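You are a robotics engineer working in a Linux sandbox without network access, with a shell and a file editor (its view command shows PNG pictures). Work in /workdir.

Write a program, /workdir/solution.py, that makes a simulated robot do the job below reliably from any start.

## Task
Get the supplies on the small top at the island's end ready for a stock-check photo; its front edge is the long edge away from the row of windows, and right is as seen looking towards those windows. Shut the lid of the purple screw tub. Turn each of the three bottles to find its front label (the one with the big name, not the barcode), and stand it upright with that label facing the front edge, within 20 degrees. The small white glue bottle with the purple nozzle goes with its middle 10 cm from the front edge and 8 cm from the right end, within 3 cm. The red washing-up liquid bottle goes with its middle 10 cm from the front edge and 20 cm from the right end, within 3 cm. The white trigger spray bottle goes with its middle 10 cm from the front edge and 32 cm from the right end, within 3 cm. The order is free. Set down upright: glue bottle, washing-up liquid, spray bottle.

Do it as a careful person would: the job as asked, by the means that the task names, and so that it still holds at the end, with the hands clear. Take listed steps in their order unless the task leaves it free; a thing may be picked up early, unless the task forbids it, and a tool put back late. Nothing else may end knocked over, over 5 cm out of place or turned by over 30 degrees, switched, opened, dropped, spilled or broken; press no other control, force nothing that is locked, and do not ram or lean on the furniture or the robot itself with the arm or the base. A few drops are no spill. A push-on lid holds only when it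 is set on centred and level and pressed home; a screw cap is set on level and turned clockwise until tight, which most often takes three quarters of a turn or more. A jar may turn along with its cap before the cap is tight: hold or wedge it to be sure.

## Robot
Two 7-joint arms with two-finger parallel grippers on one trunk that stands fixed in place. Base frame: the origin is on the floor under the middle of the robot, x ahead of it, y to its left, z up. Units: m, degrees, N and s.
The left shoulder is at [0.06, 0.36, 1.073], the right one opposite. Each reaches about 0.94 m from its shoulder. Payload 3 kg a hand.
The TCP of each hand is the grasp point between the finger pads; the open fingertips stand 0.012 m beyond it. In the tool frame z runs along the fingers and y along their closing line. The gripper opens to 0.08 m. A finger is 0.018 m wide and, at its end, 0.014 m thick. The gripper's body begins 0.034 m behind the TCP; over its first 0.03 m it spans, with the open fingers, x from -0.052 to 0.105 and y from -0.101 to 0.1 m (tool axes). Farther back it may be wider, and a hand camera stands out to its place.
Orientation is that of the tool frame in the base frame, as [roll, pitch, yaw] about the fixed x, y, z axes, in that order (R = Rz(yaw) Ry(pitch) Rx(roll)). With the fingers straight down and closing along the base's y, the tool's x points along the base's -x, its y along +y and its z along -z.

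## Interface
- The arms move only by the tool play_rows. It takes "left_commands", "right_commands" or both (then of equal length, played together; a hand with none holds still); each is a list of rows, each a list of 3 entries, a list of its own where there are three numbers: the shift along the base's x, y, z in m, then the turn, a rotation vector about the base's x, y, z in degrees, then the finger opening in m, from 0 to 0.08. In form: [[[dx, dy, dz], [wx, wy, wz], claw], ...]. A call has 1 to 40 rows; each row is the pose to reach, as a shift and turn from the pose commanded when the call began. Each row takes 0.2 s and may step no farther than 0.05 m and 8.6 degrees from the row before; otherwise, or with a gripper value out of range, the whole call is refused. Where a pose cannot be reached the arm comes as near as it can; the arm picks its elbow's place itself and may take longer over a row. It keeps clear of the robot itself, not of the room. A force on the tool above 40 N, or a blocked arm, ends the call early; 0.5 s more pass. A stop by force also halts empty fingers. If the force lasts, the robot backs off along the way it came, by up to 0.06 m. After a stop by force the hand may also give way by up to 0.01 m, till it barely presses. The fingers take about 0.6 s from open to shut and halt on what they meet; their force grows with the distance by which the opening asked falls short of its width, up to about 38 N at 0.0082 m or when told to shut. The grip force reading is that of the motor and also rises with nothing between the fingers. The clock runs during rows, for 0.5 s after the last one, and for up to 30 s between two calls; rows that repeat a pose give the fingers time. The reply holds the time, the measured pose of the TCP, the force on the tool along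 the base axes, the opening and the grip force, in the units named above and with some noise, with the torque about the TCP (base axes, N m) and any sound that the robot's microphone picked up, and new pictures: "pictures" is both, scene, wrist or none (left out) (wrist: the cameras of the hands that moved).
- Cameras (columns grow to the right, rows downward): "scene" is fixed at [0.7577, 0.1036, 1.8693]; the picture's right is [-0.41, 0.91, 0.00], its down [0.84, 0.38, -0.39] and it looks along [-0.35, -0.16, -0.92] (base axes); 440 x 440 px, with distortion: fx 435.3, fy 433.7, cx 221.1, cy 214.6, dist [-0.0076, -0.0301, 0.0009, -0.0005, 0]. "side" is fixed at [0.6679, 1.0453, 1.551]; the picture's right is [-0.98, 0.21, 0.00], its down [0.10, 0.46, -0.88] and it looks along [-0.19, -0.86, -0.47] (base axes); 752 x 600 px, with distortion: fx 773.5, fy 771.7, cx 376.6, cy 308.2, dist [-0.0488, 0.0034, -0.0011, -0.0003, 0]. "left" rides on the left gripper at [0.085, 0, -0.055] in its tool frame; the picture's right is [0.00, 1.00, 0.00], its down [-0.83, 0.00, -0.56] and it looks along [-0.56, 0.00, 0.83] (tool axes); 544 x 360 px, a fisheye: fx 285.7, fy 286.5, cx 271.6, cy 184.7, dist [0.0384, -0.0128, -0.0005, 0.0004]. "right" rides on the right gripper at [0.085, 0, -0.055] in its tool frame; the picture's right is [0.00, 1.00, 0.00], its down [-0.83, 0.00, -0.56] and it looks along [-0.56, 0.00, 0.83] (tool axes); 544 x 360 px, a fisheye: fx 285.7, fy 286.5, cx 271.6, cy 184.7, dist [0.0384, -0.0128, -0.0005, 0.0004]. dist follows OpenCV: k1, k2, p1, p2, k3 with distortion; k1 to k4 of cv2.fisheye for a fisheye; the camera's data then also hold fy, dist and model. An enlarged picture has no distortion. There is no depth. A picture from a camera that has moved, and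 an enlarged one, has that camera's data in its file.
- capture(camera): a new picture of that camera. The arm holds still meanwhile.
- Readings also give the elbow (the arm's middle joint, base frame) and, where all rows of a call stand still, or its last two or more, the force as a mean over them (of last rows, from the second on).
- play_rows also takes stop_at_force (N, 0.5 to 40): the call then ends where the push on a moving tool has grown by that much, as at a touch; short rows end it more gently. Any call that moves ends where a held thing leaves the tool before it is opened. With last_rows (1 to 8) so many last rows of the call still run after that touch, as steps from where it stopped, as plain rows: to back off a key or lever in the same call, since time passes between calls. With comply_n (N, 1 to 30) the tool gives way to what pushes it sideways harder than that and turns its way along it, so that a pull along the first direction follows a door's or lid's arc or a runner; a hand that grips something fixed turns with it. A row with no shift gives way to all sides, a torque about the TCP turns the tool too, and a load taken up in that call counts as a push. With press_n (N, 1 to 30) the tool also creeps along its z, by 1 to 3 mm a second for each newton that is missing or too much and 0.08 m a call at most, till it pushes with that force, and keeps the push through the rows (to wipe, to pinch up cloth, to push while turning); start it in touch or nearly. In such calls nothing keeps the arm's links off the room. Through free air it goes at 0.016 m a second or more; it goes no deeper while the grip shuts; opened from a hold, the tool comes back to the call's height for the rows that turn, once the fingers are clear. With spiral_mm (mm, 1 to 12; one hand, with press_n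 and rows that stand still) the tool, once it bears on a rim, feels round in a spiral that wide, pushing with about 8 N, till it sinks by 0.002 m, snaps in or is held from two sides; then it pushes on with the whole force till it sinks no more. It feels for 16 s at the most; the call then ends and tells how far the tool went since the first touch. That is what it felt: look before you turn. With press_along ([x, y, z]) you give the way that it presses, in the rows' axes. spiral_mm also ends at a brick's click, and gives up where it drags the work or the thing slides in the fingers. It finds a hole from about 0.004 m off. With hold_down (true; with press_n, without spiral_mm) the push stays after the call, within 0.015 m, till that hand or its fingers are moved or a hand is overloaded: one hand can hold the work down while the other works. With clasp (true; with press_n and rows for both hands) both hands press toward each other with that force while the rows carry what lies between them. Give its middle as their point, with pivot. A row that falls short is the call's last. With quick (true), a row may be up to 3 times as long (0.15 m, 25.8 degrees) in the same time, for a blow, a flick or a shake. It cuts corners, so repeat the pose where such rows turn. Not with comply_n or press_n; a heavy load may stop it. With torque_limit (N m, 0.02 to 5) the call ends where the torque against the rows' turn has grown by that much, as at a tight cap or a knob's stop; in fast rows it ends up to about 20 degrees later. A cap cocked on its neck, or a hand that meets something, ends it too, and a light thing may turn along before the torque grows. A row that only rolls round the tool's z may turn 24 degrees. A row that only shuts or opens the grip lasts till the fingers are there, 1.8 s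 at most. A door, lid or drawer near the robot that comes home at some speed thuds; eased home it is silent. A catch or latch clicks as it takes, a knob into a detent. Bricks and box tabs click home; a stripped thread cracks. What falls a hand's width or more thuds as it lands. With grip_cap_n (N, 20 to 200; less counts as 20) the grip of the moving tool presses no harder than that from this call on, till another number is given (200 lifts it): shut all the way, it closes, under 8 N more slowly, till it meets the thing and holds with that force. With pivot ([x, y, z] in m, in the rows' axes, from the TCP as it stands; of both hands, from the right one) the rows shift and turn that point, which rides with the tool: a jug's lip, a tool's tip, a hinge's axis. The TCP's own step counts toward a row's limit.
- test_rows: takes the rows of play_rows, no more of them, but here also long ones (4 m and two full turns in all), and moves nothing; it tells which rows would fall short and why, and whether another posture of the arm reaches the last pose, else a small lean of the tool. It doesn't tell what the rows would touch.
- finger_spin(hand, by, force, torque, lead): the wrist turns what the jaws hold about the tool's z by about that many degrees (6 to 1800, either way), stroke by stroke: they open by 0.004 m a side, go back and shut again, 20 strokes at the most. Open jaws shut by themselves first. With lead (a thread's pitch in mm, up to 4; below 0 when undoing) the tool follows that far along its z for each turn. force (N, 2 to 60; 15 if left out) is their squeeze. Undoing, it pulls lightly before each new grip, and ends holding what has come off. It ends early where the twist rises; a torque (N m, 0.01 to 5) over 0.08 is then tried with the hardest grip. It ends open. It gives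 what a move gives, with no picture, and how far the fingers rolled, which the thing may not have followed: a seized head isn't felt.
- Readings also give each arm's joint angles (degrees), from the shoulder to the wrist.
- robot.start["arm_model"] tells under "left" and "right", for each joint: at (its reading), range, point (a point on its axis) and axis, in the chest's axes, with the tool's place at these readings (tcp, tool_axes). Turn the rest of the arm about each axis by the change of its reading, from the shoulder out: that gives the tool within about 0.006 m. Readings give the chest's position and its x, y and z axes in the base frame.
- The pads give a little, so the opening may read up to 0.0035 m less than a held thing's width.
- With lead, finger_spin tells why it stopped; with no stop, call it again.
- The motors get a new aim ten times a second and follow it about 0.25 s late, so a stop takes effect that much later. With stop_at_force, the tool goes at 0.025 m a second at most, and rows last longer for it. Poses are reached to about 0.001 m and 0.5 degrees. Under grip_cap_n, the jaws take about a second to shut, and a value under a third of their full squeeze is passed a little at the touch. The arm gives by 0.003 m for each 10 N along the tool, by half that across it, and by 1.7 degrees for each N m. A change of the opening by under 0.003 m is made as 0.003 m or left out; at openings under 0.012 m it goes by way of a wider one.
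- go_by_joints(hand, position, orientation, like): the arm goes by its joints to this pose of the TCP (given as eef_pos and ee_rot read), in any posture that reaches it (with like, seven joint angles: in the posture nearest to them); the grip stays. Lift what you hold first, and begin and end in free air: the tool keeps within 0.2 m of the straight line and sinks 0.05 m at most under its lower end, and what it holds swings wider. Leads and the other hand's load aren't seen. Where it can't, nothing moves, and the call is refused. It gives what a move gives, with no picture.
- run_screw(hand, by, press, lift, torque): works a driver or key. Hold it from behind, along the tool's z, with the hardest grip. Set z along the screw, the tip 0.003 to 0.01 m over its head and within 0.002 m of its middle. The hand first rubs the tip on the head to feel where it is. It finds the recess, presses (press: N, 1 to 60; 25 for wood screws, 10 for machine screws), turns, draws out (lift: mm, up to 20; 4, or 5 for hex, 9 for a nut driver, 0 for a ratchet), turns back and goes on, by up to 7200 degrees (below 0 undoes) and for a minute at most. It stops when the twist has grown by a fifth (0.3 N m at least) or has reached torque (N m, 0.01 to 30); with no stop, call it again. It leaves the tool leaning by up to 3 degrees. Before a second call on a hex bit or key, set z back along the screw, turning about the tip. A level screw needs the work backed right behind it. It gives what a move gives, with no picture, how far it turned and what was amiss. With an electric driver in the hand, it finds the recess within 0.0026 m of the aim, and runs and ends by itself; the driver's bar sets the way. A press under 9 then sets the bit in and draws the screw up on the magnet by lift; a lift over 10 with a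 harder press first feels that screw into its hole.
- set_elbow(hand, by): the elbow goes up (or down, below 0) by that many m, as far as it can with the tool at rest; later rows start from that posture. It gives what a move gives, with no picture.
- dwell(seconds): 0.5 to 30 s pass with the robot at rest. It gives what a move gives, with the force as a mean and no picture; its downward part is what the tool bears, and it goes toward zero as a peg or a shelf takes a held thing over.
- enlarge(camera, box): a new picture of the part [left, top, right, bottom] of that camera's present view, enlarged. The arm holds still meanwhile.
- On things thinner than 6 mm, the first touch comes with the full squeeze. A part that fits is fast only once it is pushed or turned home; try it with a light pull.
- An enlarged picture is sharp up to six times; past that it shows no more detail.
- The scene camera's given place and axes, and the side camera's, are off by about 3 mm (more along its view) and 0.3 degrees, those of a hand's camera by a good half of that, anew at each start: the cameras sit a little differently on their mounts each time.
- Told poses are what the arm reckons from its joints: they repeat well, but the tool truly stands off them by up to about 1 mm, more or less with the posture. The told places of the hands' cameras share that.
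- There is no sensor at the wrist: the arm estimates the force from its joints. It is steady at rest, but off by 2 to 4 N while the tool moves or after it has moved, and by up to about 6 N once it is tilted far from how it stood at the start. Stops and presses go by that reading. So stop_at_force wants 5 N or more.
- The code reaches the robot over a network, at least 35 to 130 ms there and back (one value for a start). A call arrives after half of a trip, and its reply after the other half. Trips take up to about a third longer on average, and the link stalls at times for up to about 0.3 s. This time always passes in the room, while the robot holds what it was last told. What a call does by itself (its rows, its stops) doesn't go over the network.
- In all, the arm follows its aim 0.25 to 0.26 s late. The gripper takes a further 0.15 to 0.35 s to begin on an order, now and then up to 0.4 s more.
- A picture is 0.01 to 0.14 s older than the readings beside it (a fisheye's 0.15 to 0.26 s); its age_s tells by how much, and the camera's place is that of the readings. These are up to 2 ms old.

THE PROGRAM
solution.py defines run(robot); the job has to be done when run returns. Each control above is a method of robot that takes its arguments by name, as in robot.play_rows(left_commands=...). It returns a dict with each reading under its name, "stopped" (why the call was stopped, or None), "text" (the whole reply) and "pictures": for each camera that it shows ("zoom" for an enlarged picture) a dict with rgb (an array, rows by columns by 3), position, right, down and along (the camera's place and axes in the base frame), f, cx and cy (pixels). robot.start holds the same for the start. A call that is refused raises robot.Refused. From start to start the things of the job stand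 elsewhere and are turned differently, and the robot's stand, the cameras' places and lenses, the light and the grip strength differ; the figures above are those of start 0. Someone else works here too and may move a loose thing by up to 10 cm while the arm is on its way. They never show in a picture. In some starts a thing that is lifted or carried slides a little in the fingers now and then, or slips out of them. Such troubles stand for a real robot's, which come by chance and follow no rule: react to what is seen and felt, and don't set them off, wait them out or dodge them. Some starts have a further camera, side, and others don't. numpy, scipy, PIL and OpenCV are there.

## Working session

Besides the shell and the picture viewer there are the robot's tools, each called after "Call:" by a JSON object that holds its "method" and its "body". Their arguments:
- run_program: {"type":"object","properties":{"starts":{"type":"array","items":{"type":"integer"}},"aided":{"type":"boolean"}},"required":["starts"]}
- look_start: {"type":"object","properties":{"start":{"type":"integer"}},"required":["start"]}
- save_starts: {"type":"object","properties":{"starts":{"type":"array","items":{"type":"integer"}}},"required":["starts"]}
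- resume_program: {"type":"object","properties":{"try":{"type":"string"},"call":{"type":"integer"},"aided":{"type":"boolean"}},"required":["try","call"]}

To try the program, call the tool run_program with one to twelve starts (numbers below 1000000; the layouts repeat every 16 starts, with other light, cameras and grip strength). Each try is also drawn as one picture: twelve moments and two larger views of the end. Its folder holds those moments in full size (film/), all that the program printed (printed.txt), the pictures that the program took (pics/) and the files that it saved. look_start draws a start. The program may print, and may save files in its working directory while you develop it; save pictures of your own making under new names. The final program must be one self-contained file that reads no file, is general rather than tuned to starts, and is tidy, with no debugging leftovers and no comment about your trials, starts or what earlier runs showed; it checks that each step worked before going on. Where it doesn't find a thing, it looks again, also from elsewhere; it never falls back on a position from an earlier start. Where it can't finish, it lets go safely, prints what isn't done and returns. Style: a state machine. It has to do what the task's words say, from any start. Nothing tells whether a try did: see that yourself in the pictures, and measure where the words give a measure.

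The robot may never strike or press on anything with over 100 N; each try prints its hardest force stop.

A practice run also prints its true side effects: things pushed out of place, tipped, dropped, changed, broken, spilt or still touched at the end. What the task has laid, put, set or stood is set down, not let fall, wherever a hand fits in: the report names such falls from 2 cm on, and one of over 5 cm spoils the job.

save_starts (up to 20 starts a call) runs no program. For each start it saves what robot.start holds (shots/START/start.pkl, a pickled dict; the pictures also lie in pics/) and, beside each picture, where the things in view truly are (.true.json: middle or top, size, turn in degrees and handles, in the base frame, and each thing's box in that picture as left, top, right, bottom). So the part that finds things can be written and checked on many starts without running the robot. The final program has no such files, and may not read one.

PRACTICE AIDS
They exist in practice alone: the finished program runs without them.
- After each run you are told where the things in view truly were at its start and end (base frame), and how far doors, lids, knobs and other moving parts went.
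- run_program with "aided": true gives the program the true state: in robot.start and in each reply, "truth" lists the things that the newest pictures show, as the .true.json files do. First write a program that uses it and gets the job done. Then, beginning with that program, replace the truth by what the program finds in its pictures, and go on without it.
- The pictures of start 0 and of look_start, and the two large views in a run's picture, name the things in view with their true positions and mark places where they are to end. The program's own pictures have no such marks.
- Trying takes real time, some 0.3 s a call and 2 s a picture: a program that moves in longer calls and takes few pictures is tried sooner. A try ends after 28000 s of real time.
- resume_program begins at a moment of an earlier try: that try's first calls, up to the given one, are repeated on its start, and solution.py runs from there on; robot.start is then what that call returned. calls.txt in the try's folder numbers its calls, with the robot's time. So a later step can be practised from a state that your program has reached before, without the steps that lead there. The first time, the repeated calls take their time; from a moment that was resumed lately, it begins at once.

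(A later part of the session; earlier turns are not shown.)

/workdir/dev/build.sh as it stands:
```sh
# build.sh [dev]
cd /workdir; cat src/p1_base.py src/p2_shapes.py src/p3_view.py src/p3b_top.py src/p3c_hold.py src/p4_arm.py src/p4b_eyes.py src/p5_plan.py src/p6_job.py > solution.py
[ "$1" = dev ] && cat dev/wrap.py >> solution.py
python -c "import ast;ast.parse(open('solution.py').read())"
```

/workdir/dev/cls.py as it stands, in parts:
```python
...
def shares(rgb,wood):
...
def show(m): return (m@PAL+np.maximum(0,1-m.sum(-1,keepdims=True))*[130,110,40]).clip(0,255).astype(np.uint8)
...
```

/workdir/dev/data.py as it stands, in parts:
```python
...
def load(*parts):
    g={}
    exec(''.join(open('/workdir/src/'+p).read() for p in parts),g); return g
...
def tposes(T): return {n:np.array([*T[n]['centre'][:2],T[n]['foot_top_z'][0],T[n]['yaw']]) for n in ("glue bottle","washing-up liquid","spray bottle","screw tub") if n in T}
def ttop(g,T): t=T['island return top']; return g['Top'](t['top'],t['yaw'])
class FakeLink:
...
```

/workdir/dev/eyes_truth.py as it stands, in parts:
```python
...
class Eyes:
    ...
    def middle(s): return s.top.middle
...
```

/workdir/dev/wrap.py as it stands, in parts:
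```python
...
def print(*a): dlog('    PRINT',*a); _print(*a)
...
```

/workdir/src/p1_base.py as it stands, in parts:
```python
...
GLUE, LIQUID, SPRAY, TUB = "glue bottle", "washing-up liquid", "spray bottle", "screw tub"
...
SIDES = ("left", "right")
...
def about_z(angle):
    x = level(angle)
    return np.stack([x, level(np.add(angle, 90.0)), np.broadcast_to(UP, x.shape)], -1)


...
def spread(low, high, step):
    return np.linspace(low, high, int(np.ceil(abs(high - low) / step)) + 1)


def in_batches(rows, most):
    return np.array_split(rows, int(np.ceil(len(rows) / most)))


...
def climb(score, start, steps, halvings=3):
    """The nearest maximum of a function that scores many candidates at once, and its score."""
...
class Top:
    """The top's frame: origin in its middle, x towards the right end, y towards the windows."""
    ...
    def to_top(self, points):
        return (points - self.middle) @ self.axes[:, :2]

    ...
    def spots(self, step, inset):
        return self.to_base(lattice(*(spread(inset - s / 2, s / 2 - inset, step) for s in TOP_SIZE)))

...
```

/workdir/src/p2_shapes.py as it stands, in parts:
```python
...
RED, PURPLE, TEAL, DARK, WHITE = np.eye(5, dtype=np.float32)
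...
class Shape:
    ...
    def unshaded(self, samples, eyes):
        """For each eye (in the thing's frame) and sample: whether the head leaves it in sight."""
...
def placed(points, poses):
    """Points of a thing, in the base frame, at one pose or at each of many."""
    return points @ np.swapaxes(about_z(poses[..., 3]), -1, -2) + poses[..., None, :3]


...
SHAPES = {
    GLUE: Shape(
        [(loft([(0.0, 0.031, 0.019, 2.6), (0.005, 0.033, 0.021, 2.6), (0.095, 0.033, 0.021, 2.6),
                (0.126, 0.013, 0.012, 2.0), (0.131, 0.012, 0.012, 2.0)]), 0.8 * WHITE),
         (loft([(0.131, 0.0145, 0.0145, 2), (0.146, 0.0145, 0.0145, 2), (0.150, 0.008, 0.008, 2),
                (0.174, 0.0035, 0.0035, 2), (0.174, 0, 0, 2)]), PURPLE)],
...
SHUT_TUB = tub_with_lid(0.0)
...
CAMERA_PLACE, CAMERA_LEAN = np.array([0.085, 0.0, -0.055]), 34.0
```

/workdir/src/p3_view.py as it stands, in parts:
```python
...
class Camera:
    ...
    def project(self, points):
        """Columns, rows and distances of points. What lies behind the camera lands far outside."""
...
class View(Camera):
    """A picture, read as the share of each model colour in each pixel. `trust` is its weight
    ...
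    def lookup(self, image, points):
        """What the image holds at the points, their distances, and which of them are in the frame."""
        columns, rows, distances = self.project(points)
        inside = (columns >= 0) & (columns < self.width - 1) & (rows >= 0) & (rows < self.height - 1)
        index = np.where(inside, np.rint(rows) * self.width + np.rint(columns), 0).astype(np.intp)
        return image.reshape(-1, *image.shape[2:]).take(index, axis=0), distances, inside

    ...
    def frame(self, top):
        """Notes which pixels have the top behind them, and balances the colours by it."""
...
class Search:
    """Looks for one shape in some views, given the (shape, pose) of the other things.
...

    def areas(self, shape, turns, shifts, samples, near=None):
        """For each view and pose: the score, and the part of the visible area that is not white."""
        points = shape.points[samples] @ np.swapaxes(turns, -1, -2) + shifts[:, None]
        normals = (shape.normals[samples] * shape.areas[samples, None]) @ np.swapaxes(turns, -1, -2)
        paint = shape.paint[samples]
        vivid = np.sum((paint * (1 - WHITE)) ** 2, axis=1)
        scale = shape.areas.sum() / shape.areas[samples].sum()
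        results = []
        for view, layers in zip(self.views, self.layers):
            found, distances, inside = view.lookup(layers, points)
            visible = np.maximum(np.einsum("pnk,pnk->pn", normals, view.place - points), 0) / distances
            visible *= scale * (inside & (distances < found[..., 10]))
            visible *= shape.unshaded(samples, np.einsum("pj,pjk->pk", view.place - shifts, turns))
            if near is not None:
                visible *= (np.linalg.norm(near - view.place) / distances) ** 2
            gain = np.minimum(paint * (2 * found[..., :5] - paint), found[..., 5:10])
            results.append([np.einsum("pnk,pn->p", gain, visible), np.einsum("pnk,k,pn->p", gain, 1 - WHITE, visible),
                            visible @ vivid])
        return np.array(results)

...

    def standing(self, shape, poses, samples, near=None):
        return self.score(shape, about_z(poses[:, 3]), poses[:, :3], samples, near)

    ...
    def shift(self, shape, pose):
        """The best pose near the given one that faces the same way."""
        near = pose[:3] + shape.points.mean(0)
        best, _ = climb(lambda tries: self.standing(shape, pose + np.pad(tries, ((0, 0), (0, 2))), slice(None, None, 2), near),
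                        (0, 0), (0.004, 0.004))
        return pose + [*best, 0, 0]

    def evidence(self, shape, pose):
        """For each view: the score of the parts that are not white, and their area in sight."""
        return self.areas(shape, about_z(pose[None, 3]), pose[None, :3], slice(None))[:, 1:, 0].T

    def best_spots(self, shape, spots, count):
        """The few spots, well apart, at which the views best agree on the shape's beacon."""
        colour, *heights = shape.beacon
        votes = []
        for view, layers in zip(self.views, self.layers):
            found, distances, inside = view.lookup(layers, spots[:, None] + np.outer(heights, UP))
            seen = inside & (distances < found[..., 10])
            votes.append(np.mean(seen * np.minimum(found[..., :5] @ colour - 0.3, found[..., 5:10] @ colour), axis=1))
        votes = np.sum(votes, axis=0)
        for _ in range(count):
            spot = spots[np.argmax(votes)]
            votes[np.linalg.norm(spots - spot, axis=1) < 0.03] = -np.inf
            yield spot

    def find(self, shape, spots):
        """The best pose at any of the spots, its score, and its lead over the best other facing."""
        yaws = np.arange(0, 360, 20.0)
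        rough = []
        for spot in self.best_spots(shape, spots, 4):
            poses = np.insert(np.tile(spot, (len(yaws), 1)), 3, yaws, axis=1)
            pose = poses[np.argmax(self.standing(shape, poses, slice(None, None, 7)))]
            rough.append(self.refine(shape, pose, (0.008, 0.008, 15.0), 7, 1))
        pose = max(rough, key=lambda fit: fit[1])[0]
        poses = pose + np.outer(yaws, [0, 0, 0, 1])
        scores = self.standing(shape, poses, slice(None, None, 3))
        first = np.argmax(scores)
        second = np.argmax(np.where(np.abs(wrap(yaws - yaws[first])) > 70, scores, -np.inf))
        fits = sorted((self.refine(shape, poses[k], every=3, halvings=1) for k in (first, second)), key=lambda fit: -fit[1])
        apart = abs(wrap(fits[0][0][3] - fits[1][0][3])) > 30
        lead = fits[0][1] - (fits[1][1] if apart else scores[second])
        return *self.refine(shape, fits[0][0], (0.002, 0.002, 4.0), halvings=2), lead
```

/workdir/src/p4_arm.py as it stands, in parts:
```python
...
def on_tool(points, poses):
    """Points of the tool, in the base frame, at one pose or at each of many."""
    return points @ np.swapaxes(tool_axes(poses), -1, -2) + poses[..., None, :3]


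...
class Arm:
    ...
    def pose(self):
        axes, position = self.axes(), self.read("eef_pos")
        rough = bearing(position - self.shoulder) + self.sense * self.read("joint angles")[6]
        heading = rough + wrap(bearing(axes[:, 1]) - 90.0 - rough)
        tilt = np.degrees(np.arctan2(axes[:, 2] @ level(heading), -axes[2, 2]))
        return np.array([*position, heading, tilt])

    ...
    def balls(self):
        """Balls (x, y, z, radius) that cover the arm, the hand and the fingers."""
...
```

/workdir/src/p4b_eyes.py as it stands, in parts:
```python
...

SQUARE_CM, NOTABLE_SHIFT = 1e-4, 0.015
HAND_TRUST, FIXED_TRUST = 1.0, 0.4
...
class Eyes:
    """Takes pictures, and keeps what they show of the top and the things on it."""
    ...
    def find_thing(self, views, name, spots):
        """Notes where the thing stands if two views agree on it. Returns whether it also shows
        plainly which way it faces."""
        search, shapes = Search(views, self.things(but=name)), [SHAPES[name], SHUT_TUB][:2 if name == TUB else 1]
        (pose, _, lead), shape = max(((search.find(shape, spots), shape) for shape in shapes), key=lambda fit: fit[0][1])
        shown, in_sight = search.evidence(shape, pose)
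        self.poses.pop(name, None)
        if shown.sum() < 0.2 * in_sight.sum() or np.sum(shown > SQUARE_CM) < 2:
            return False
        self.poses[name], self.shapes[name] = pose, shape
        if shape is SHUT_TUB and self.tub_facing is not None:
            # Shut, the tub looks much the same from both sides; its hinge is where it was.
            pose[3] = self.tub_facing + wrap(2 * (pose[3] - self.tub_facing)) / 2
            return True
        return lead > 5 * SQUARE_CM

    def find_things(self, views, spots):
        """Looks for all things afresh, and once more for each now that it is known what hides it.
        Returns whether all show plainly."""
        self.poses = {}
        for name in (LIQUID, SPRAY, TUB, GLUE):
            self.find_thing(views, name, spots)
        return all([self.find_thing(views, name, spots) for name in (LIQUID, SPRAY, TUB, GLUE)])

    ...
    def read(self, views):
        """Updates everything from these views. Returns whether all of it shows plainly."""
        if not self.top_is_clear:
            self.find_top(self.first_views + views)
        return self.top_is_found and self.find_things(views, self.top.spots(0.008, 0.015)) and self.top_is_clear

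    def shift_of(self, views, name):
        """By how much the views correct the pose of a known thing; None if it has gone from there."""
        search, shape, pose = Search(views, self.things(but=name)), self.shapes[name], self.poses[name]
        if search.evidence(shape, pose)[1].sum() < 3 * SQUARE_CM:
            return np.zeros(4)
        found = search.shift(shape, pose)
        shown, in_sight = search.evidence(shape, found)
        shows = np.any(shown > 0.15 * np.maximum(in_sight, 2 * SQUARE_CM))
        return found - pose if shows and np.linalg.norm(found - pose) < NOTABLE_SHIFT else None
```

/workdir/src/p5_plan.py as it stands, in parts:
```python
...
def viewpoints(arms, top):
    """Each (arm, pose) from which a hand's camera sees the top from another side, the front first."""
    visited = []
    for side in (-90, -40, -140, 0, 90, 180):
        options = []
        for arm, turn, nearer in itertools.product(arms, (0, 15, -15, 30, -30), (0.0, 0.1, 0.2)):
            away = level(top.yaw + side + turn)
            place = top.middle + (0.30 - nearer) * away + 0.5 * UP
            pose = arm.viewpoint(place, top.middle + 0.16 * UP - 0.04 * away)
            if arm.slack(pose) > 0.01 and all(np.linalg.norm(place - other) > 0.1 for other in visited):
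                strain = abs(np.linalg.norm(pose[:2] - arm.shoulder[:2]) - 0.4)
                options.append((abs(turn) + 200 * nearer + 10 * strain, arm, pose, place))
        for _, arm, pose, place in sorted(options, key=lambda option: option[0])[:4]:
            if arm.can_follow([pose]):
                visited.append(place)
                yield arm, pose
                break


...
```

```bash
cd /workdir && cat > dev/lg.sh <<'EOF'
# lg.sh RUN : compact log
grep -v TRUTH /workdir/runs/$1/log.txt | awk '/SHIFT/{printf "%s", " |" $2 " " $3 " " $4 " " $5 $6; s=1; next} /HOLD/{printf "%s", " H:" $3 " " $5 $6 $7 $8 $9 $10; s=1; next} {if(s)print ""; s=0; if ($0 ~ /^ *[0-9]+ /) printf "%s %s %s", $1,$2,$3 "; "; else print "\n" substr($0,1,260)}'
EOF
sh dev/lg.sh 010_start18
```

```text
    TOP 4 top [0.496 0.39 ] -90.0 clear False [7mm 0.0d] 6s
1 7.4 clear_view; 2 10.2 clear_view; 3 11.2 clear_view; 4 14.8 clear_view; 6 17.9 survey; 8 21.0 survey; 
    TOP 9 top [0.495 0.393] -89.8 clear True [5mm 0.2d] 12s

    READ 5 True washi [2mm -4d] m3.86 spray [6mm 0d] m6.01 screw [1mm -2d] minf glue  [1mm 3d] m8.54 open 19s

    PLAN ('screw tub', 'left', np.float64(0.0282), [[0.416, 0.687, 1.017, -91.5, 0.0], [0.415, 0.626, 1.021, -91.5, 0.0], [0.414, 0.591, 1.013, -91.5, 0.0], [0.413, 0.566, 0.991, -91.5, 0.0], [0.413, 0.552, 0.969, -91.5, 0.0], [0.412, 0.548, 0.953, -91.5, 0.0]
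14 44.1 approach;  |screw 4 [4mm -2d]* |washi 2 [4mm -4d] |spray 2 [5mm 0d] |glue 2 [1mm 3d]
19 47.1 approach;  |screw 1 [5mm -2d]* |washi 2 [4mm -4d] |spray 1 [5mm 0d] |glue 4 [4mm 3d]
24 49.2 approach; 25 52.2 swing_lid;  |screw 0 [5mm -2d]* |washi 2 [2mm -4d] |spray 5 [2mm 0d] |glue 1 [1mm 3d]
30 61.1 swing_lid; 31 64.5 press_lid; 32 66.8 withdraw; 33 68.9 rise; 34 71.7 rise; 36 74.8 survey; 38 78.0 survey; 
    READ 5 True washi [3mm -4d] m3.81 spray [5mm 1d] m6.04 screw [3mm -0d] m0.00 glue  [1mm 2d] m8.49 shut 6s

    PLAN ('glue bottle', 'left', np.float64(0.0222), [[0.561, 0.184, 1.016, 35.0, 0.0], [0.459, 0.196, 1.016, 35.0, 0.0], [0.459, 0.196, 1.016, -134.75, 0.0], [0.459, 0.196, 1.016, -134.75, 0.0]]) None 1s
44 90.2 approach;  |glue 3 [2mm 2d]* |washi 5 [3mm -4d] |spray 5 [8mm 1d] |screw 4 [3mm -0d]
49 93.1 approach;  |glue 1 [2mm 2d]* |washi 6 [3mm -4d] |spray 6 [4mm 1d] |screw 12 [9mm -0d]
54 95.3 approach; 55 98.2 grip;  |glue 0 [2mm 2d]* |washi 6 [3mm -4d] |spray 6 [4mm 1d] |screw 12 [10mm -0d]
60 100.3 grip; 61 102.6 grip; 63 104.3 carry;  H:0 [0.0.]score1.42 |washi 6 [4mm -4d] |spray 6 [4mm 1d] |screw 12 [10mm -0d]
68 106.7 carry;  H:0 [0.0.]score1.39 |washi 5 [3mm -4d] |spray 5 [5mm 1d] |screw 7 [5mm -0d]
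73 109.0 carry;  H:0 [0.0.]score1.37 |washi 5 [2mm -4d] |spray 6 [3mm 1d] |screw 11 [8mm -0d]
78 111.3 carry;  H:0 [0.0.]score1.32 |washi 5 [2mm -4d] |spray 6 [4mm 1d] |screw 12 [9mm -0d]
83 113.6 carry;  H:0 [0.0.]score1.31 |washi 4 [1mm -4d] |spray 6 [4mm 1d] |screw 10 [9mm -0d]
88 117.6 carry;  H:0 [0.0.]score1.20 |washi 4 [1mm -4d] |spray 6 [4mm 1d] |screw 13 [10mm -0d]
93 121.5 carry;  H:0 [0.0.]score1.13 |washi 4 [1mm -4d] |spray 6 [4mm 1d] |screw 14 [11mm -0d]
98 125.3 carry;  H:0 [0.0.]score1.16 |washi 6 [3mm -4d] |spray 6 [4mm 1d] |screw 13 [11mm -0d]
103 129.2 carry;  H:3 [2.-1.]score1.10 |washi 5 [2mm -4d] |spray 7 [4mm 1d] |screw 14 [11mm -0d] H:3 [2.-1.]score1.10
109 132.4 set_down; 110 134.8 set_down; 111 137.0 withdraw; 112 138.8 rise; 113 143.0 rise; 115 146.1 survey; 117 149.2 survey; 
    READ 5 True washi [1mm -3d] m3.89 spray [5mm 4d] m6.16 screw [3mm 2d] m0.00 glue  [3mm 1d] m0.13 shut 5s

    PLAN ('washing-up liquid', 'left', np.float64(0.0254), [[0.56, 0.328, 1.071, 63.0, 0.0], [0.458, 0.316, 1.071, -14.75, 0.0]]) None 0s
123 159.3 approach;  |washi 2 [2mm -3d]* |spray 3 [5mm 4d] |screw 6 [5mm 2d] |glue 2 [2mm 1d]
128 161.5 approach;  |washi 1 [2mm -3d]* |spray 3 [4mm 4d] |screw 6 [4mm 2d] |glue 2 [2mm 1d]
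133 163.5 approach; 134 166.5 grip;  |washi 2 [3mm -3d]* |spray 12 [16mm 4d] |screw 7 [5mm 2d] |glue 2 [2mm 1d]
139 168.6 grip; 140 170.4 grip; 142 172.1 carry;  H:0 [0.0.]score1.38 |spray 3 [8mm 4d] |screw 9 [7mm 2d] |glue 2 [2mm 1d]
147 175.1 carry;  H:0 [0.0.]score1.32 |spray 8 [5mm 4d] |screw 7 [6mm 2d] |glue 2 [2mm 1d]
152 178.1 carry;  H:0 [0.0.]score1.29 |spray 7 [5mm 4d] |screw 6 [5mm 2d] |glue 2 [2mm 1d]
157 181.1 carry;  H:0 [0.0.]score1.30 |spray 7 [4mm 4d] |screw 5 [3mm 2d] |glue 1 [4mm 1d]
162 184.1 carry;  H:0 [0.0.]score1.29 |spray 5 [5mm 4d] |screw 7 [5mm 2d] |glue 1 [4mm 1d] H:0 [0.0.]score1.29
168 187.4 set_down; 169 189.6 set_down; 170 191.8 withdraw; 171 193.0 rise; 172 196.6 rise; 174 199.7 survey; 176 202.8 survey; 
    READ 5 True washi [1mm -1d] m0.13 spray [3mm 1d] m6.04 screw [2mm 0d] m0.00 glue  [3mm 2d] m0.12 shut 5s

    PLAN ('spray bottle', 'left', np.float64(0.019), [[0.566, 0.484, 1.123, 31.0, 0.0], [0.458, 0.436, 1.123, -89.75, 0.0]]) None 0s
182 211.7 approach;  |spray 3 [4mm 1d]* |washi 4 [4mm -1d] |screw 3 [2mm 0d] |glue 2 [1mm 2d]
187 213.7 approach; 188 216.6 grip;  |spray 1 [5mm 1d]* |washi 4 [4mm -1d] |screw 4 [3mm 0d] |glue 2 [1mm 2d]
193 218.6 grip; 194 220.6 grip; 196 221.9 carry;  H:14 [-1.-0.]score1.05

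    PRINT The spray bottle does not sit in the fingers as it did.
 H:14 [-3.-0.]score1.07
202 223.7 regrip; 203 225.7 regrip;  |spray 3 [4mm -0d]* |washi 4 [4mm -1d] |screw 3 [2mm 0d] |glue 2 [2mm 2d]
208 227.9 grip;  |spray 0 [5mm -0d]* |washi 4 [4mm -1d] |screw 4 [3mm 0d] |glue 2 [2mm 2d]
213 229.8 grip; 214 231.7 grip; 216 233.6 carry;  H:16 [1.-0.]score0.79

    PRINT The spray bottle does not sit in the fingers as it did.
 H:15 [1.-2.]score0.87
222 235.6 regrip; 223 238.2 regrip;  |spray 1 [5mm -0d]* |washi 4 [4mm -1d] |screw 5 [3mm 0d] |glue 2 [1mm 2d]
228 240.8 grip; 229 241.9 grip;  |spray 0 [5mm -0d]* |washi 4 [4mm -1d] |screw 5 [4mm 0d] |glue 2 [2mm 2d]
234 243.8 grip; 235 245.6 grip; 237 247.0 carry;  H:0 [0.0.]score1.40 |washi 5 [4mm -1d] |screw 4 [3mm 0d] |glue 2 [2mm 2d]
242 248.9 carry;  H:0 [0.0.]score1.40 |washi 4 [4mm -1d] |screw 4 [3mm 0d] |glue 2 [2mm 2d]
247 250.8 carry;  H:0 [0.0.]score1.40 |washi 4 [4mm -1d] |screw 5 [3mm 0d] |glue 2 [2mm 2d]
252 254.0 carry;  H:0 [0.0.]score1.25 |washi 2 [3mm -1d] |screw 0 [2mm 0d] |glue 2 [1mm 2d]
257 257.4 carry;  H:0 [1.2.]score1.18 |washi 2 [3mm -1d] |screw 1 [2mm 0d] |glue 3 [1mm 2d]
262 260.7 carry;  H:0 [1.-0.]score1.21 |washi 4 [5mm -1d] |screw 5 [4mm 0d] |glue 3 [1mm 2d]
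267 264.0 carry;  H:0 [1.-1.]score1.21 |washi 4 [4mm -1d] |screw 6 [5mm 0d] |glue 2 [2mm 2d] H:0 [1.-1.]score1.21
273 267.3 set_down; 274 270.1 set_down; 275 272.3 withdraw; 276 273.3 rise; 277 276.5 rise; 279 279.6 survey; 281 282.7 survey; 
    READ 5 False washi [1mm -3d] m0.13 glue  [4mm 4d] m0.13 shut 5s
287 292.2 survey; 289 296.2 survey; 
    READ 6 False washi [1mm 2d] m0.26 glue  [3mm 2d] m0.12 shut 6s
295 305.7 survey; 297 308.2 survey; 
    READ 7 False washi [1mm 2d] m0.24 glue  [3mm 2d] m0.12 shut 8s
303 320.9 survey; 305 325.4 survey; 
    READ 8 False washi [1mm 0d] m0.16 glue  [3mm 4d] m0.13 shut 9s
311 339.3 survey; 313 344.0 survey; 
    READ 9 False washi [1mm -2d] m0.12 glue  [2mm 0d] m0.09 shut 9s
319 356.4 survey; 321 359.3 survey; 
    READ 10 False washi [1mm 0d] m0.16 glue  [2mm 1d] m0.10 shut 10s

    PLAN None None 0s

    PRINT Not done: placing the spray bottle.

real 670.1309478282928 cpu 118.589240438
```

```bash
cd /workdir && export OMP_NUM_THREADS=1 OPENBLAS_NUM_THREADS=1 && cat > dev/rp.py <<'EOF'
import pickle,glob,sys,numpy as np,cv2
sys.path.insert(0,'/workdir/dev')
from data import load,tposes,ttop,FakeLink
ALL=('p1_base.py','p2_shapes.py','p3_view.py','p3b_top.py','p3c_hold.py','p4_arm.py','p4b_eyes.py','p5_plan.py','p6_job.py')
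g=load(*ALL); globals().update({k:v for k,v in g.items() if not k.startswith('__')})
def shots(r):
    S=pickle.load(open(r if r.endswith('pkl') else f'/workdir/runs/{r}/shots.pkl','rb'))
    return S
def pic(s):
    p=dict(s['pic'])
    if 'png' in p: p['rgb']=cv2.imdecode(p['png'],1)
    return p
def view(s,frame=True):
    link=FakeLink(s['readings']); balls=np.vstack([Arm(link,h).balls() for h in SIDES])
    v=View(pic(s),1.0 if s['cam'] in SIDES else 0.4,balls)
    return v.frame(Top(*s['top'])) if frame else v
def eyes(s):
    e=Eyes.__new__(Eyes); e.top=Top(*s['top']); e.top_is_found=e.top_is_clear=True; e.shapes=dict(SHAPES); e.poses={k:v.copy() for k,v in s['poses'].items()}; e.tub_facing=None
    if s['shut']: e.shapes[TUB]=SHUT_TUB; e.tub_facing=s['top'][1]
    return e
def montage(ims,out,cols=3,h=360):
    ims=[cv2.resize(i,(int(i.shape[1]*h/i.shape[0]),h),interpolation=cv2.INTER_AREA) for i in ims]
    rows=[np.hstack(ims[k:k+cols]) for k in range(0,len(ims),cols)]; W=max(r.shape[1] for r in rows)
    cv2.imwrite(out,np.vstack([np.pad(r,((0,0),(0,W-r.shape[1]),(0,0))) for r in rows])[...,::-1])
EOF
cat > /tmp/a.py <<'EOF'
from rp import *
S=[s for s in shots('010_start18') if 280<=s['call']<=285]
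print([(s['call'],s['cam']) for s in S]); V=[view(s) for s in S]; e=eyes(S[0]); P=tposes(S[0]['truth'])
montage([pic(s)['rgb'] for s in S],'/workdir/view/a.png')
f=Search.find
def ff(self,shape,spots):
    r=f(self,shape,spots); sh,ins=self.evidence(shape,r[0]); print([k for k,v in SHAPES.items() if v is shape],r[0].round(3),round(r[1]*1e4,1),round(r[2]*1e4,1),(sh*1e4).round(1),(ins*1e4).round(1)); return r
Search.find=ff
e.find_things(V,e.top.spots(0.008,0.015)); print(P)
EOF
PYTHONPATH=dev python /tmp/a.py
```

```text
Traceback (most recent call last):
  File "/tmp/a.py", line 1, in <module>
    from rp import *
  File "/workdir/dev/rp.py", line 1, in <module>
    import pickle,glob,sys,numpy as np,cv2
ModuleNotFoundError: No module named 'cv2'
```

View /workdir/view/a.png

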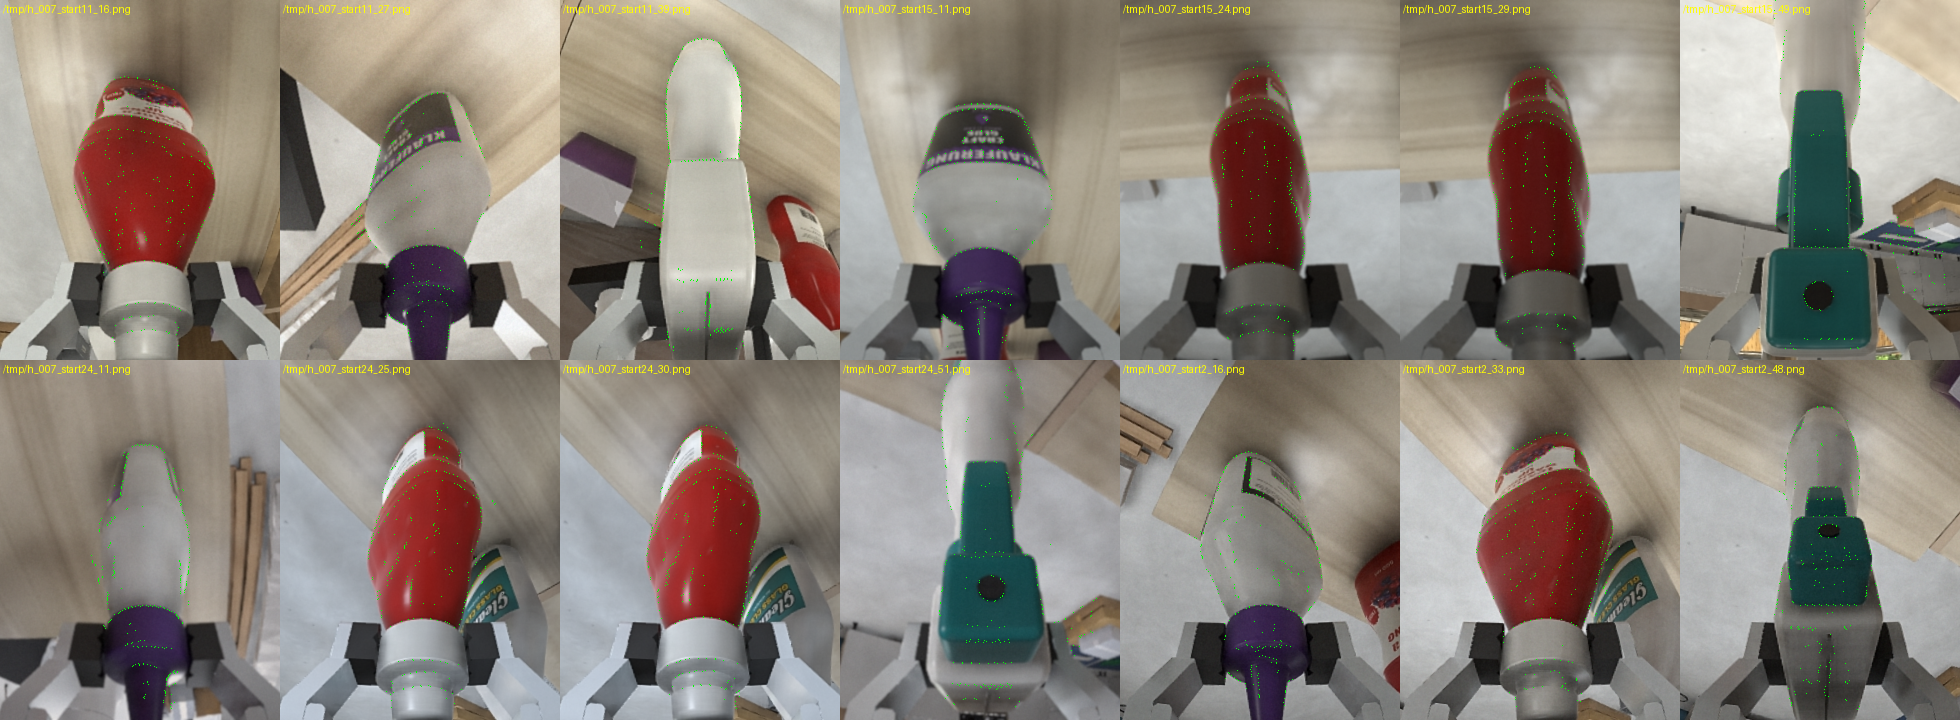

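```bash
cd /workdir && cat > dev/py <<'EOF'
#!/bin/sh
OMP_NUM_THREADS=1 OPENBLAS_NUM_THREADS=1 PYTHONPATH=/workdir/dev:$PYTHONPATH exec python "$@"
EOF
chmod +x dev/py; dev/py /tmp/a.py
```

```text
[(280, 'left'), (282, 'scene'), (283, 'right'), (284, 'left'), (285, 'side')]
['washing-up liquid'] [  0.456   0.313   0.87  269.   ] 118.8 23.9 [ 19.8  34.8 -11.1  47.1  57.7] [45.7 68.3 71.7 78.2 78.4]
['spray bottle'] [  0.46    0.439   0.87  268.5  ] 16.5 45.8 [-4.4  4.4 -3.6  7.   3.7] [15.4 11.   7.8 26.3 10.2]
['screw tub'] [  0.44    0.581   0.87  344.5  ] -53.0 5.5 [-32.7  -2.1   0.9 -26.4 -23.2] [32.9 34.5  8.  34.8 34.9]
[] [  0.416   0.578   0.87  269.5  ] 82.2 1.2 [ -5.1  10.9   5.4  -3.2 -18.1] [ 6.8 20.1  8.2 13.3 27. ]
['glue bottle'] [4.630e-01 1.940e-01 8.700e-01 2.725e+02] 45.4 27.0 [1.8 3.9 8.1 4.2 4.1] [14.5  9.  11.9 17.5  8.9]
['washing-up liquid'] [  0.456   0.313   0.87  270.   ] 147.4 22.1 [19.7 35.  20.  47.5 55.6] [45.7 68.2 24.5 77.9 76. ]
['spray bottle'] [  0.46    0.439   0.87  268.5  ] 16.6 45.7 [-4.4  4.4 -3.6  7.   3.7] [15.4 11.   7.8 26.3 10.2]
['screw tub'] [  0.464   0.291   0.87  274.5  ] -40.3 4.3 [ -3.7 -29.1  -2.   -3.2 -23.2] [ 3.7 29.1  2.   3.2 23.2]
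[] [  0.416   0.578   0.87  269.5  ] 82.2 1.2 [ -5.1  10.9   5.4  -3.2 -18.1] [ 6.8 20.1  8.2 13.3 27. ]
['glue bottle'] [4.630e-01 1.940e-01 8.700e-01 2.725e+02] 45.4 26.9 [1.8 3.9 8.1 4.2 4.1] [14.5  9.  11.9 17.5  8.9]
{'glue bottle': array([  0.46 ,   0.197,   0.87 , -91.   ]), 'washing-up liquid': array([  0.456,   0.314,   0.87 , -87.   ]), 'spray bottle': array([  0.458,   0.441,   0.87 , -90.   ]), 'screw tub': array([  0.414,   0.579,   0.87 , -90.   ])}
```

View /workdir/view/a.png

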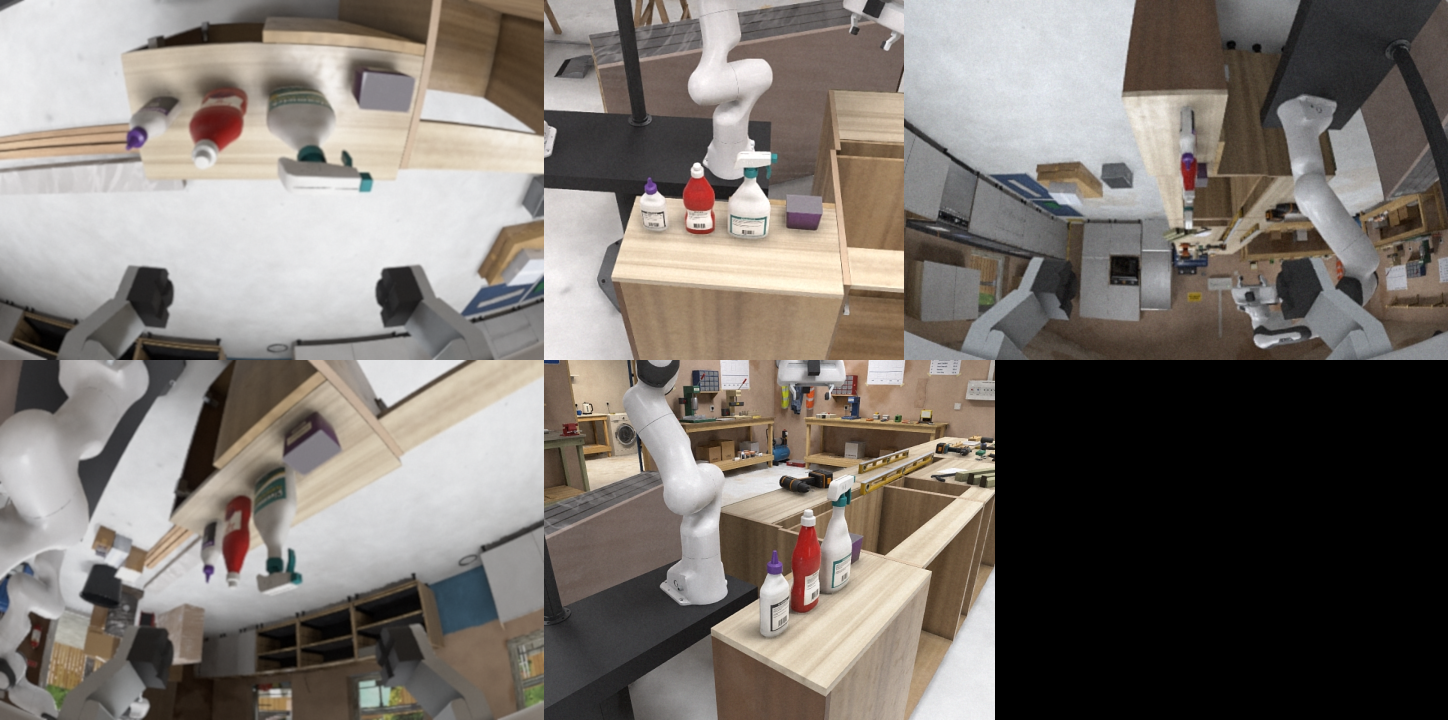

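```bash
cd /workdir && cat > /tmp/a.py <<'EOF'
from rp import *
S=[s for s in shots('010_start18') if s['call'] in(280,284,282)]; ims=[]
C=np.array([[255,0,0],[160,0,255],[0,220,180],[60,60,0],[255,255,255]])
for s in S:
    v=view(s); P=tposes(s['truth']); c,r,_=v.project(np.vstack([placed(SHAPES[n].hull,P[n]) for n in (SPRAY,TUB,GLUE)]))
    b=np.s_[max(0,int(r.min())-5):int(r.max())+5,int(c.min())-5:int(c.max())+5]
    ims+= [cv2.resize(x,None,fx=4,fy=4,interpolation=cv2.INTER_CUBIC) for x in(pic(s)['rgb'][b],np.clip(v.shares@C,0,255).astype(np.uint8)[b])]
montage(ims,'/workdir/view/a.png',2,300)
EOF
dev/py /tmp/a.py
```

```text
(no output)
```

View /workdir/view/a.png

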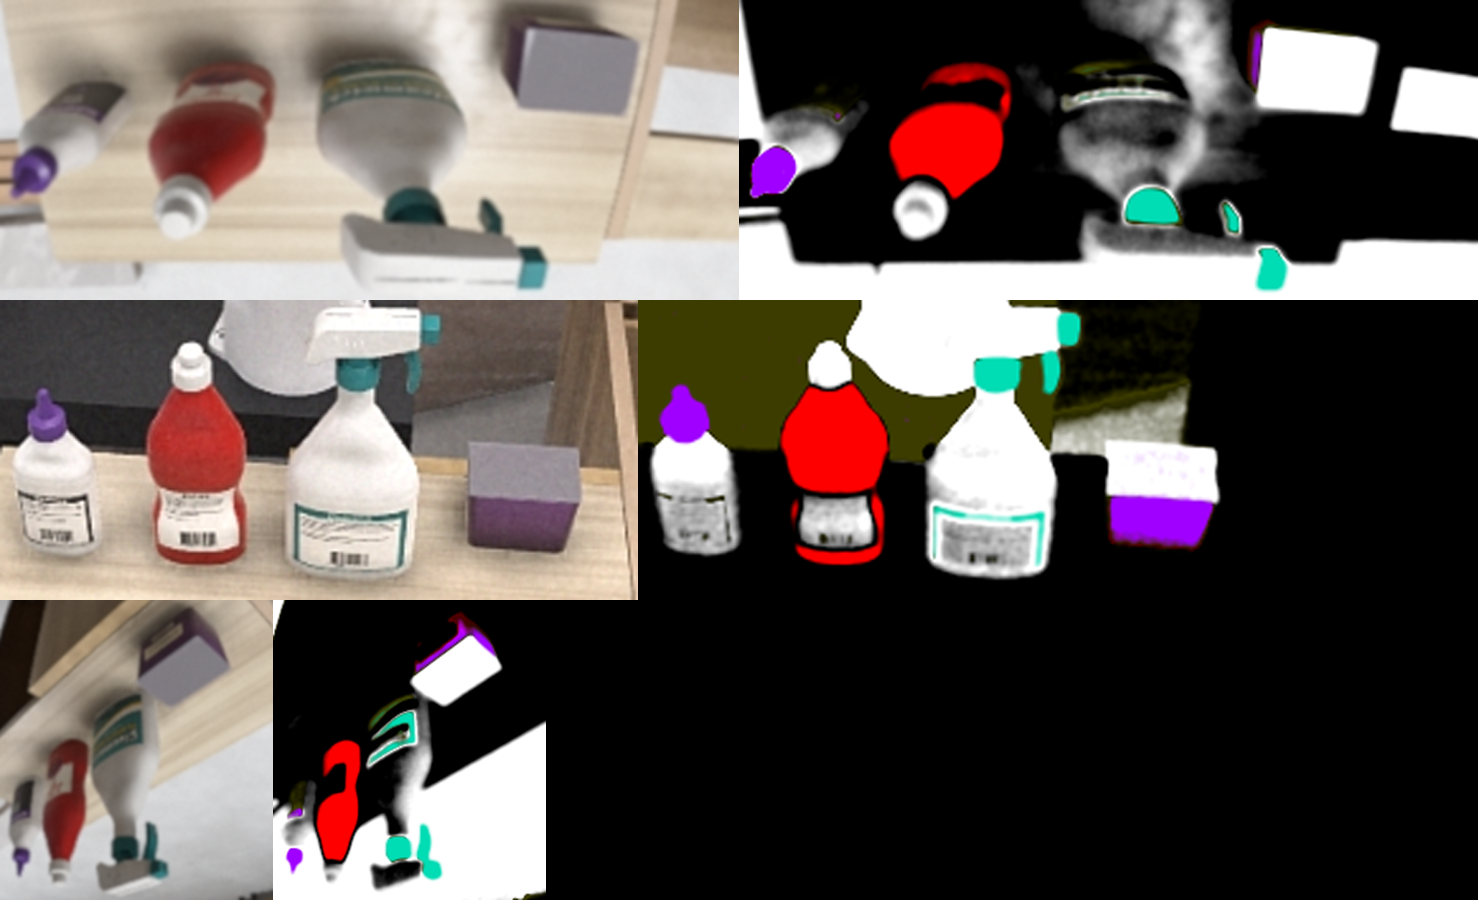

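```bash
cd /workdir && python - <<'EOF'
p='src/p3_view.py'; s=open(p).read()
i=s.index("    def areas(self"); j=s.index("    def standing(self")
s=s[:i]+'''    def sampled(self, shape, poses, samples, near=None):
        """For each view, pose and sample of the surface: the colours seen there, which of them are
        telling, and the sample's visible area (as if seen from as far off as `near`)."""
        turns = about_z(poses[:, 3])
        points = placed(shape.points[samples], poses)
        normals = (shape.normals[samples] * shape.areas[samples, None]) @ np.swapaxes(turns, -1, -2)
        scale = shape.areas.sum() / shape.areas[samples].sum()
        for view, layers in zip(self.views, self.layers):
            found, distances, inside = view.lookup(layers, points)
            visible = np.maximum(np.einsum("pnk,pnk->pn", normals, view.place - points), 0) / distances
            visible *= scale * (inside & (distances < found[..., 10]))
            visible *= shape.unshaded(samples, np.einsum("pj,pjk->pk", view.place - poses[:, :3], turns))
            if near is not None:
                visible *= (np.linalg.norm(near - view.place) / distances) ** 2
            yield found[..., :5], found[..., 5:10], visible

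    def score(self, shape, poses, every, near=None):
        """The score of each pose, from every so manieth sample of the surface."""
        samples = slice(None, None, every)
        paint = shape.paint[samples]
        return np.concatenate([
            sum(view.trust * np.einsum("pnk,pn->p", np.minimum(paint * (2 * colours - paint), telling), visible)
                for view, (colours, telling, visible) in zip(self.views, self.sampled(shape, batch, samples, near)))
            for batch in in_batches(poses, 60000 // len(paint))])

    def refine(self, shape, pose, steps, every, halvings):
        """The best pose near the given one, and its score. Without a step for it, the yaw stays."""
        near, axes = pose[:3] + shape.points.mean(0), np.eye(4)[[0, 1, 3][:len(steps)]]
        best, score = climb(lambda moves: self.score(shape, pose + moves @ axes, every, near), np.zeros(len(steps)), steps, halvings)
        return pose + best @ axes, score

    def evidence(self, shape, pose):
        """For each view: the area of the shape's vivid colours that shows, and that should show."""
        paint = shape.paint * (RED + PURPLE + TEAL)
        return np.transpose([[np.einsum("pnk,pn->", paint * telling * other, visible) for other in (np.minimum(colours, paint), paint)]
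                             for colours, telling, visible in self.sampled(shape, pose[None], slice(None))])

'''+s[s.index("    def best_spots("):]
s=s.replace("self.standing(shape, poses, slice(None, None, 7))","self.score(shape, poses, 7)").replace("self.standing(shape, poses, slice(None, None, 3))","self.score(shape, poses, 3)")
s=s.replace("self.refine(shape, poses[k], every=3, halvings=1)","self.refine(shape, poses[k], (0.004, 0.004, 8.0), 3, 1)").replace("(0.002, 0.002, 4.0), halvings=2)","(0.002, 0.002, 4.0), 2, 2)")
s=s.replace("from every so manieth sample of the surface","from one in so many samples of the surface")
open(p,'w').write(s)
p='src/p4b_eyes.py'; s=open(p).read()
s=s.replace("SQUARE_CM, NOTABLE_SHIFT = 1e-4, 0.015","SQUARE_CM, SHOWING, NOTABLE_SHIFT = 1e-4, 0.25, 0.02")
s=s.replace("if shown.sum() < 0.2 * in_sight.sum() or np.sum(shown > SQUARE_CM) < 2:","if shown.sum() < SHOWING * in_sight.sum() or np.sum(shown > SHOWING * np.maximum(in_sight, 3 * SQUARE_CM)) < 2:")
s=s.replace('''        found = search.shift(shape, pose)
        shown, in_sight = search.evidence(shape, found)
        shows = np.any(shown > 0.15 * np.maximum(in_sight, 2 * SQUARE_CM))
        return found - pose if shows and np.linalg.norm(found - pose) < NOTABLE_SHIFT else None''','''        found, _ = search.refine(shape, pose, (0.004, 0.004), 2, 3)
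        shown, in_sight = search.evidence(shape, found).sum(1)
        return found - pose if shown > SHOWING * in_sight and np.linalg.norm(found - pose) < NOTABLE_SHIFT else None''')
open(p,'w').write(s)
p='src/p5_plan.py'; s=open(p).read()
s=s.replace('''        for arm, turn, nearer in itertools.product(arms, (0, 15, -15, 30, -30), (0.0, 0.1, 0.2)):''','''        for arm, turn, distance in itertools.product(arms, spread(-45, 45, 15), (0.32, 0.27, 0.2, 0.1)):''')
s=s.replace("(0.30 - nearer) * away","distance * away")
s=s.replace("options.append((abs(turn) + 200 * nearer + 10 * strain, arm, pose, place))","options.append((0.05 * strain - distance * np.cos(np.radians(turn)), arm, pose, place))")
open(p,'w').write(s)
EOF
cat > /tmp/a.py <<'EOF'
from rp import *
for s in range(16):
    st=pickle.load(open(f'/workdir/shots/{s}/start.pkl','rb')); T={}
    import json
    for f in glob.glob(f'/workdir/shots/{s}/**/*.true.json',recursive=True):
        J=json.load(open(f)); J=J if isinstance(J,list) else J.get('things',J); T.update({t['name']:t for t in J})
    top=ttop(g,T); arms=[Arm(FakeLink(st),h) for h in SIDES]
    for a in arms: a.can_follow=lambda w:True
    print(s,top.middle[:2],top.yaw,[(a.side[0],*top.to_top(on_tool(CAMERA_PLACE[None],p)[0]).round(2).tolist()) for a,p in viewpoints(arms,top)][:4])
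S=[s for s in shots('010_start18') if 280<=s['call']<=285]
V=[view(s) for s in S]; e=eyes(S[0]); P=tposes(S[0]['truth'])
f=Search.find
def ff(self,shape,spots):
    r=f(self,shape,spots); sh,ins=self.evidence(shape,r[0]); print([k for k,v in SHAPES.items() if v is shape],r[0].round(3),round(r[1]*1e4,1),round(r[2]*1e4,1),(sh*1e4).round(1),(ins*1e4).round(1)); return r
Search.find=ff
print(e.find_things(V,e.top.spots(0.008,0.015)))
EOF
dev/py /tmp/a.py
```

```text
0 [ 0.519 -0.032] -135.0 [('l', 0.0, -0.32), ('r', 0.25, -0.21), ('l', -0.25, -0.21), ('r', 0.32, -0.0)]
1 [ 0.554 -0.068] -135.0 [('l', 0.0, -0.32), ('r', 0.25, -0.21), ('l', -0.25, -0.21), ('r', 0.32, 0.0)]
2 [0.49  0.394] -90.0 [('l', -0.16, -0.28), ('l', 0.25, -0.21), ('l', -0.25, -0.21), ('r', 0.31, -0.08)]
3 [ 0.59  -0.033] -135.0 [('l', 0.0, -0.32), ('r', 0.25, -0.21), ('l', -0.25, -0.21), ('r', 0.32, -0.0)]
4 [ 0.554 -0.068] -135.0 [('l', 0.0, -0.32), ('r', 0.25, -0.21), ('l', -0.25, -0.21), ('r', 0.32, 0.0)]
5 [ 0.484 -0.068] -135.0 [('l', 0.0, -0.32), ('r', 0.25, -0.21), ('l', -0.25, -0.21), ('r', 0.31, 0.08)]
6 [ 0.59  -0.103] -135.0 [('l', 0.0, -0.32), ('r', 0.25, -0.21), ('l', -0.25, -0.21), ('r', 0.32, 0.0)]
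7 [ 0.59  -0.032] -135.0 [('l', 0.0, -0.32), ('r', 0.25, -0.21), ('l', -0.25, -0.21), ('r', 0.32, -0.0)]
8 [ 0.484 -0.068] -135.0 [('l', 0.0, -0.32), ('r', 0.25, -0.21), ('l', -0.25, -0.21), ('r', 0.31, 0.08)]
9 [0.44  0.294] -90.0 [('r', 0.08, -0.31), ('r', 0.25, -0.21), ('l', -0.29, -0.14), ('r', 0.32, 0.0)]
10 [ 0.554 -0.068] -135.0 [('l', 0.0, -0.32), ('r', 0.25, -0.21), ('l', -0.25, -0.21), ('r', 0.32, 0.0)]
11 [ 0.484 -0.068] -135.0 [('l', 0.0, -0.32), ('r', 0.25, -0.21), ('l', -0.25, -0.21), ('r', 0.31, 0.08)]
12 [ 0.59  -0.033] -135.0 [('l', 0.0, -0.32), ('r', 0.25, -0.21), ('l', -0.25, -0.21), ('r', 0.32, -0.0)]
13 [ 0.59  -0.032] -135.0 [('l', 0.0, -0.32), ('r', 0.25, -0.21), ('l', -0.25, -0.21), ('r', 0.32, -0.0)]
14 [ 0.519 -0.103] -135.0 [('l', 0.0, -0.32), ('r', 0.25, -0.21), ('l', -0.25, -0.21), ('r', 0.32, 0.0)]
15 [ 0.59  -0.103] -135.0 [('l', 0.0, -0.32), ('r', 0.25, -0.21), ('l', -0.25, -0.21), ('r', 0.32, 0.0)]
['washing-up liquid'] [  0.456   0.313   0.87  269.   ] 118.8 23.9 [32.7 51.5 30.3 62.2 68.1] [45.7 68.3 71.7 78.2 78.4]
['spray bottle'] [  0.46    0.439   0.87  268.5  ] 16.5 45.8 [ 5.   6.8  2.  14.5  6. ] [15.4 11.   7.8 26.3 10.2]
['screw tub'] [4.46e-01 4.56e-01 8.70e-01 4.88e+02] -36.3 3.7 [0.  0.  2.8 0.  0. ] [10.2  2.8  5.4 19.2  0.9]
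[] [  0.415   0.58    0.87  270.   ] 87.9 0.7 [ 1.1 13.2  5.5  4.3  1.5] [ 6.9 20.2  7.9 13.3  4.5]
['glue bottle'] [4.630e-01 1.940e-01 8.700e-01 2.725e+02] 45.6 25.7 [7.5 6.5 8.3 6.8 6.5] [ 9.4  9.   9.2 10.1  8.8]
['washing-up liquid'] [  0.456   0.313   0.87  270.   ] 147.7 21.5 [32.6 51.6 22.2 61.8 65.8] [45.7 68.2 24.5 76.2 76. ]
['spray bottle'] [  0.46    0.439   0.87  268.5  ] 12.2 44.9 [ 5.   6.8  2.  14.5  6. ] [15.4 11.   7.8 26.3 10.2]
['screw tub'] [4.46e-01 4.56e-01 8.70e-01 4.88e+02] -36.3 3.7 [0.  0.  2.8 0.  0. ] [10.2  2.8  5.4 19.2  0.9]
[] [  0.415   0.58    0.87  270.   ] 87.9 0.7 [ 1.1 13.2  5.5  4.3  1.5] [ 6.9 20.2  7.9 13.3  4.5]
['glue bottle'] [4.630e-01 1.940e-01 8.700e-01 2.725e+02] 45.6 25.7 [7.5 6.5 8.3 6.8 6.5] [ 9.4  9.   9.2 10.1  8.8]
True
```

```bash
cd /workdir && sh dev/build.sh dev
```

```text
(no output)
```

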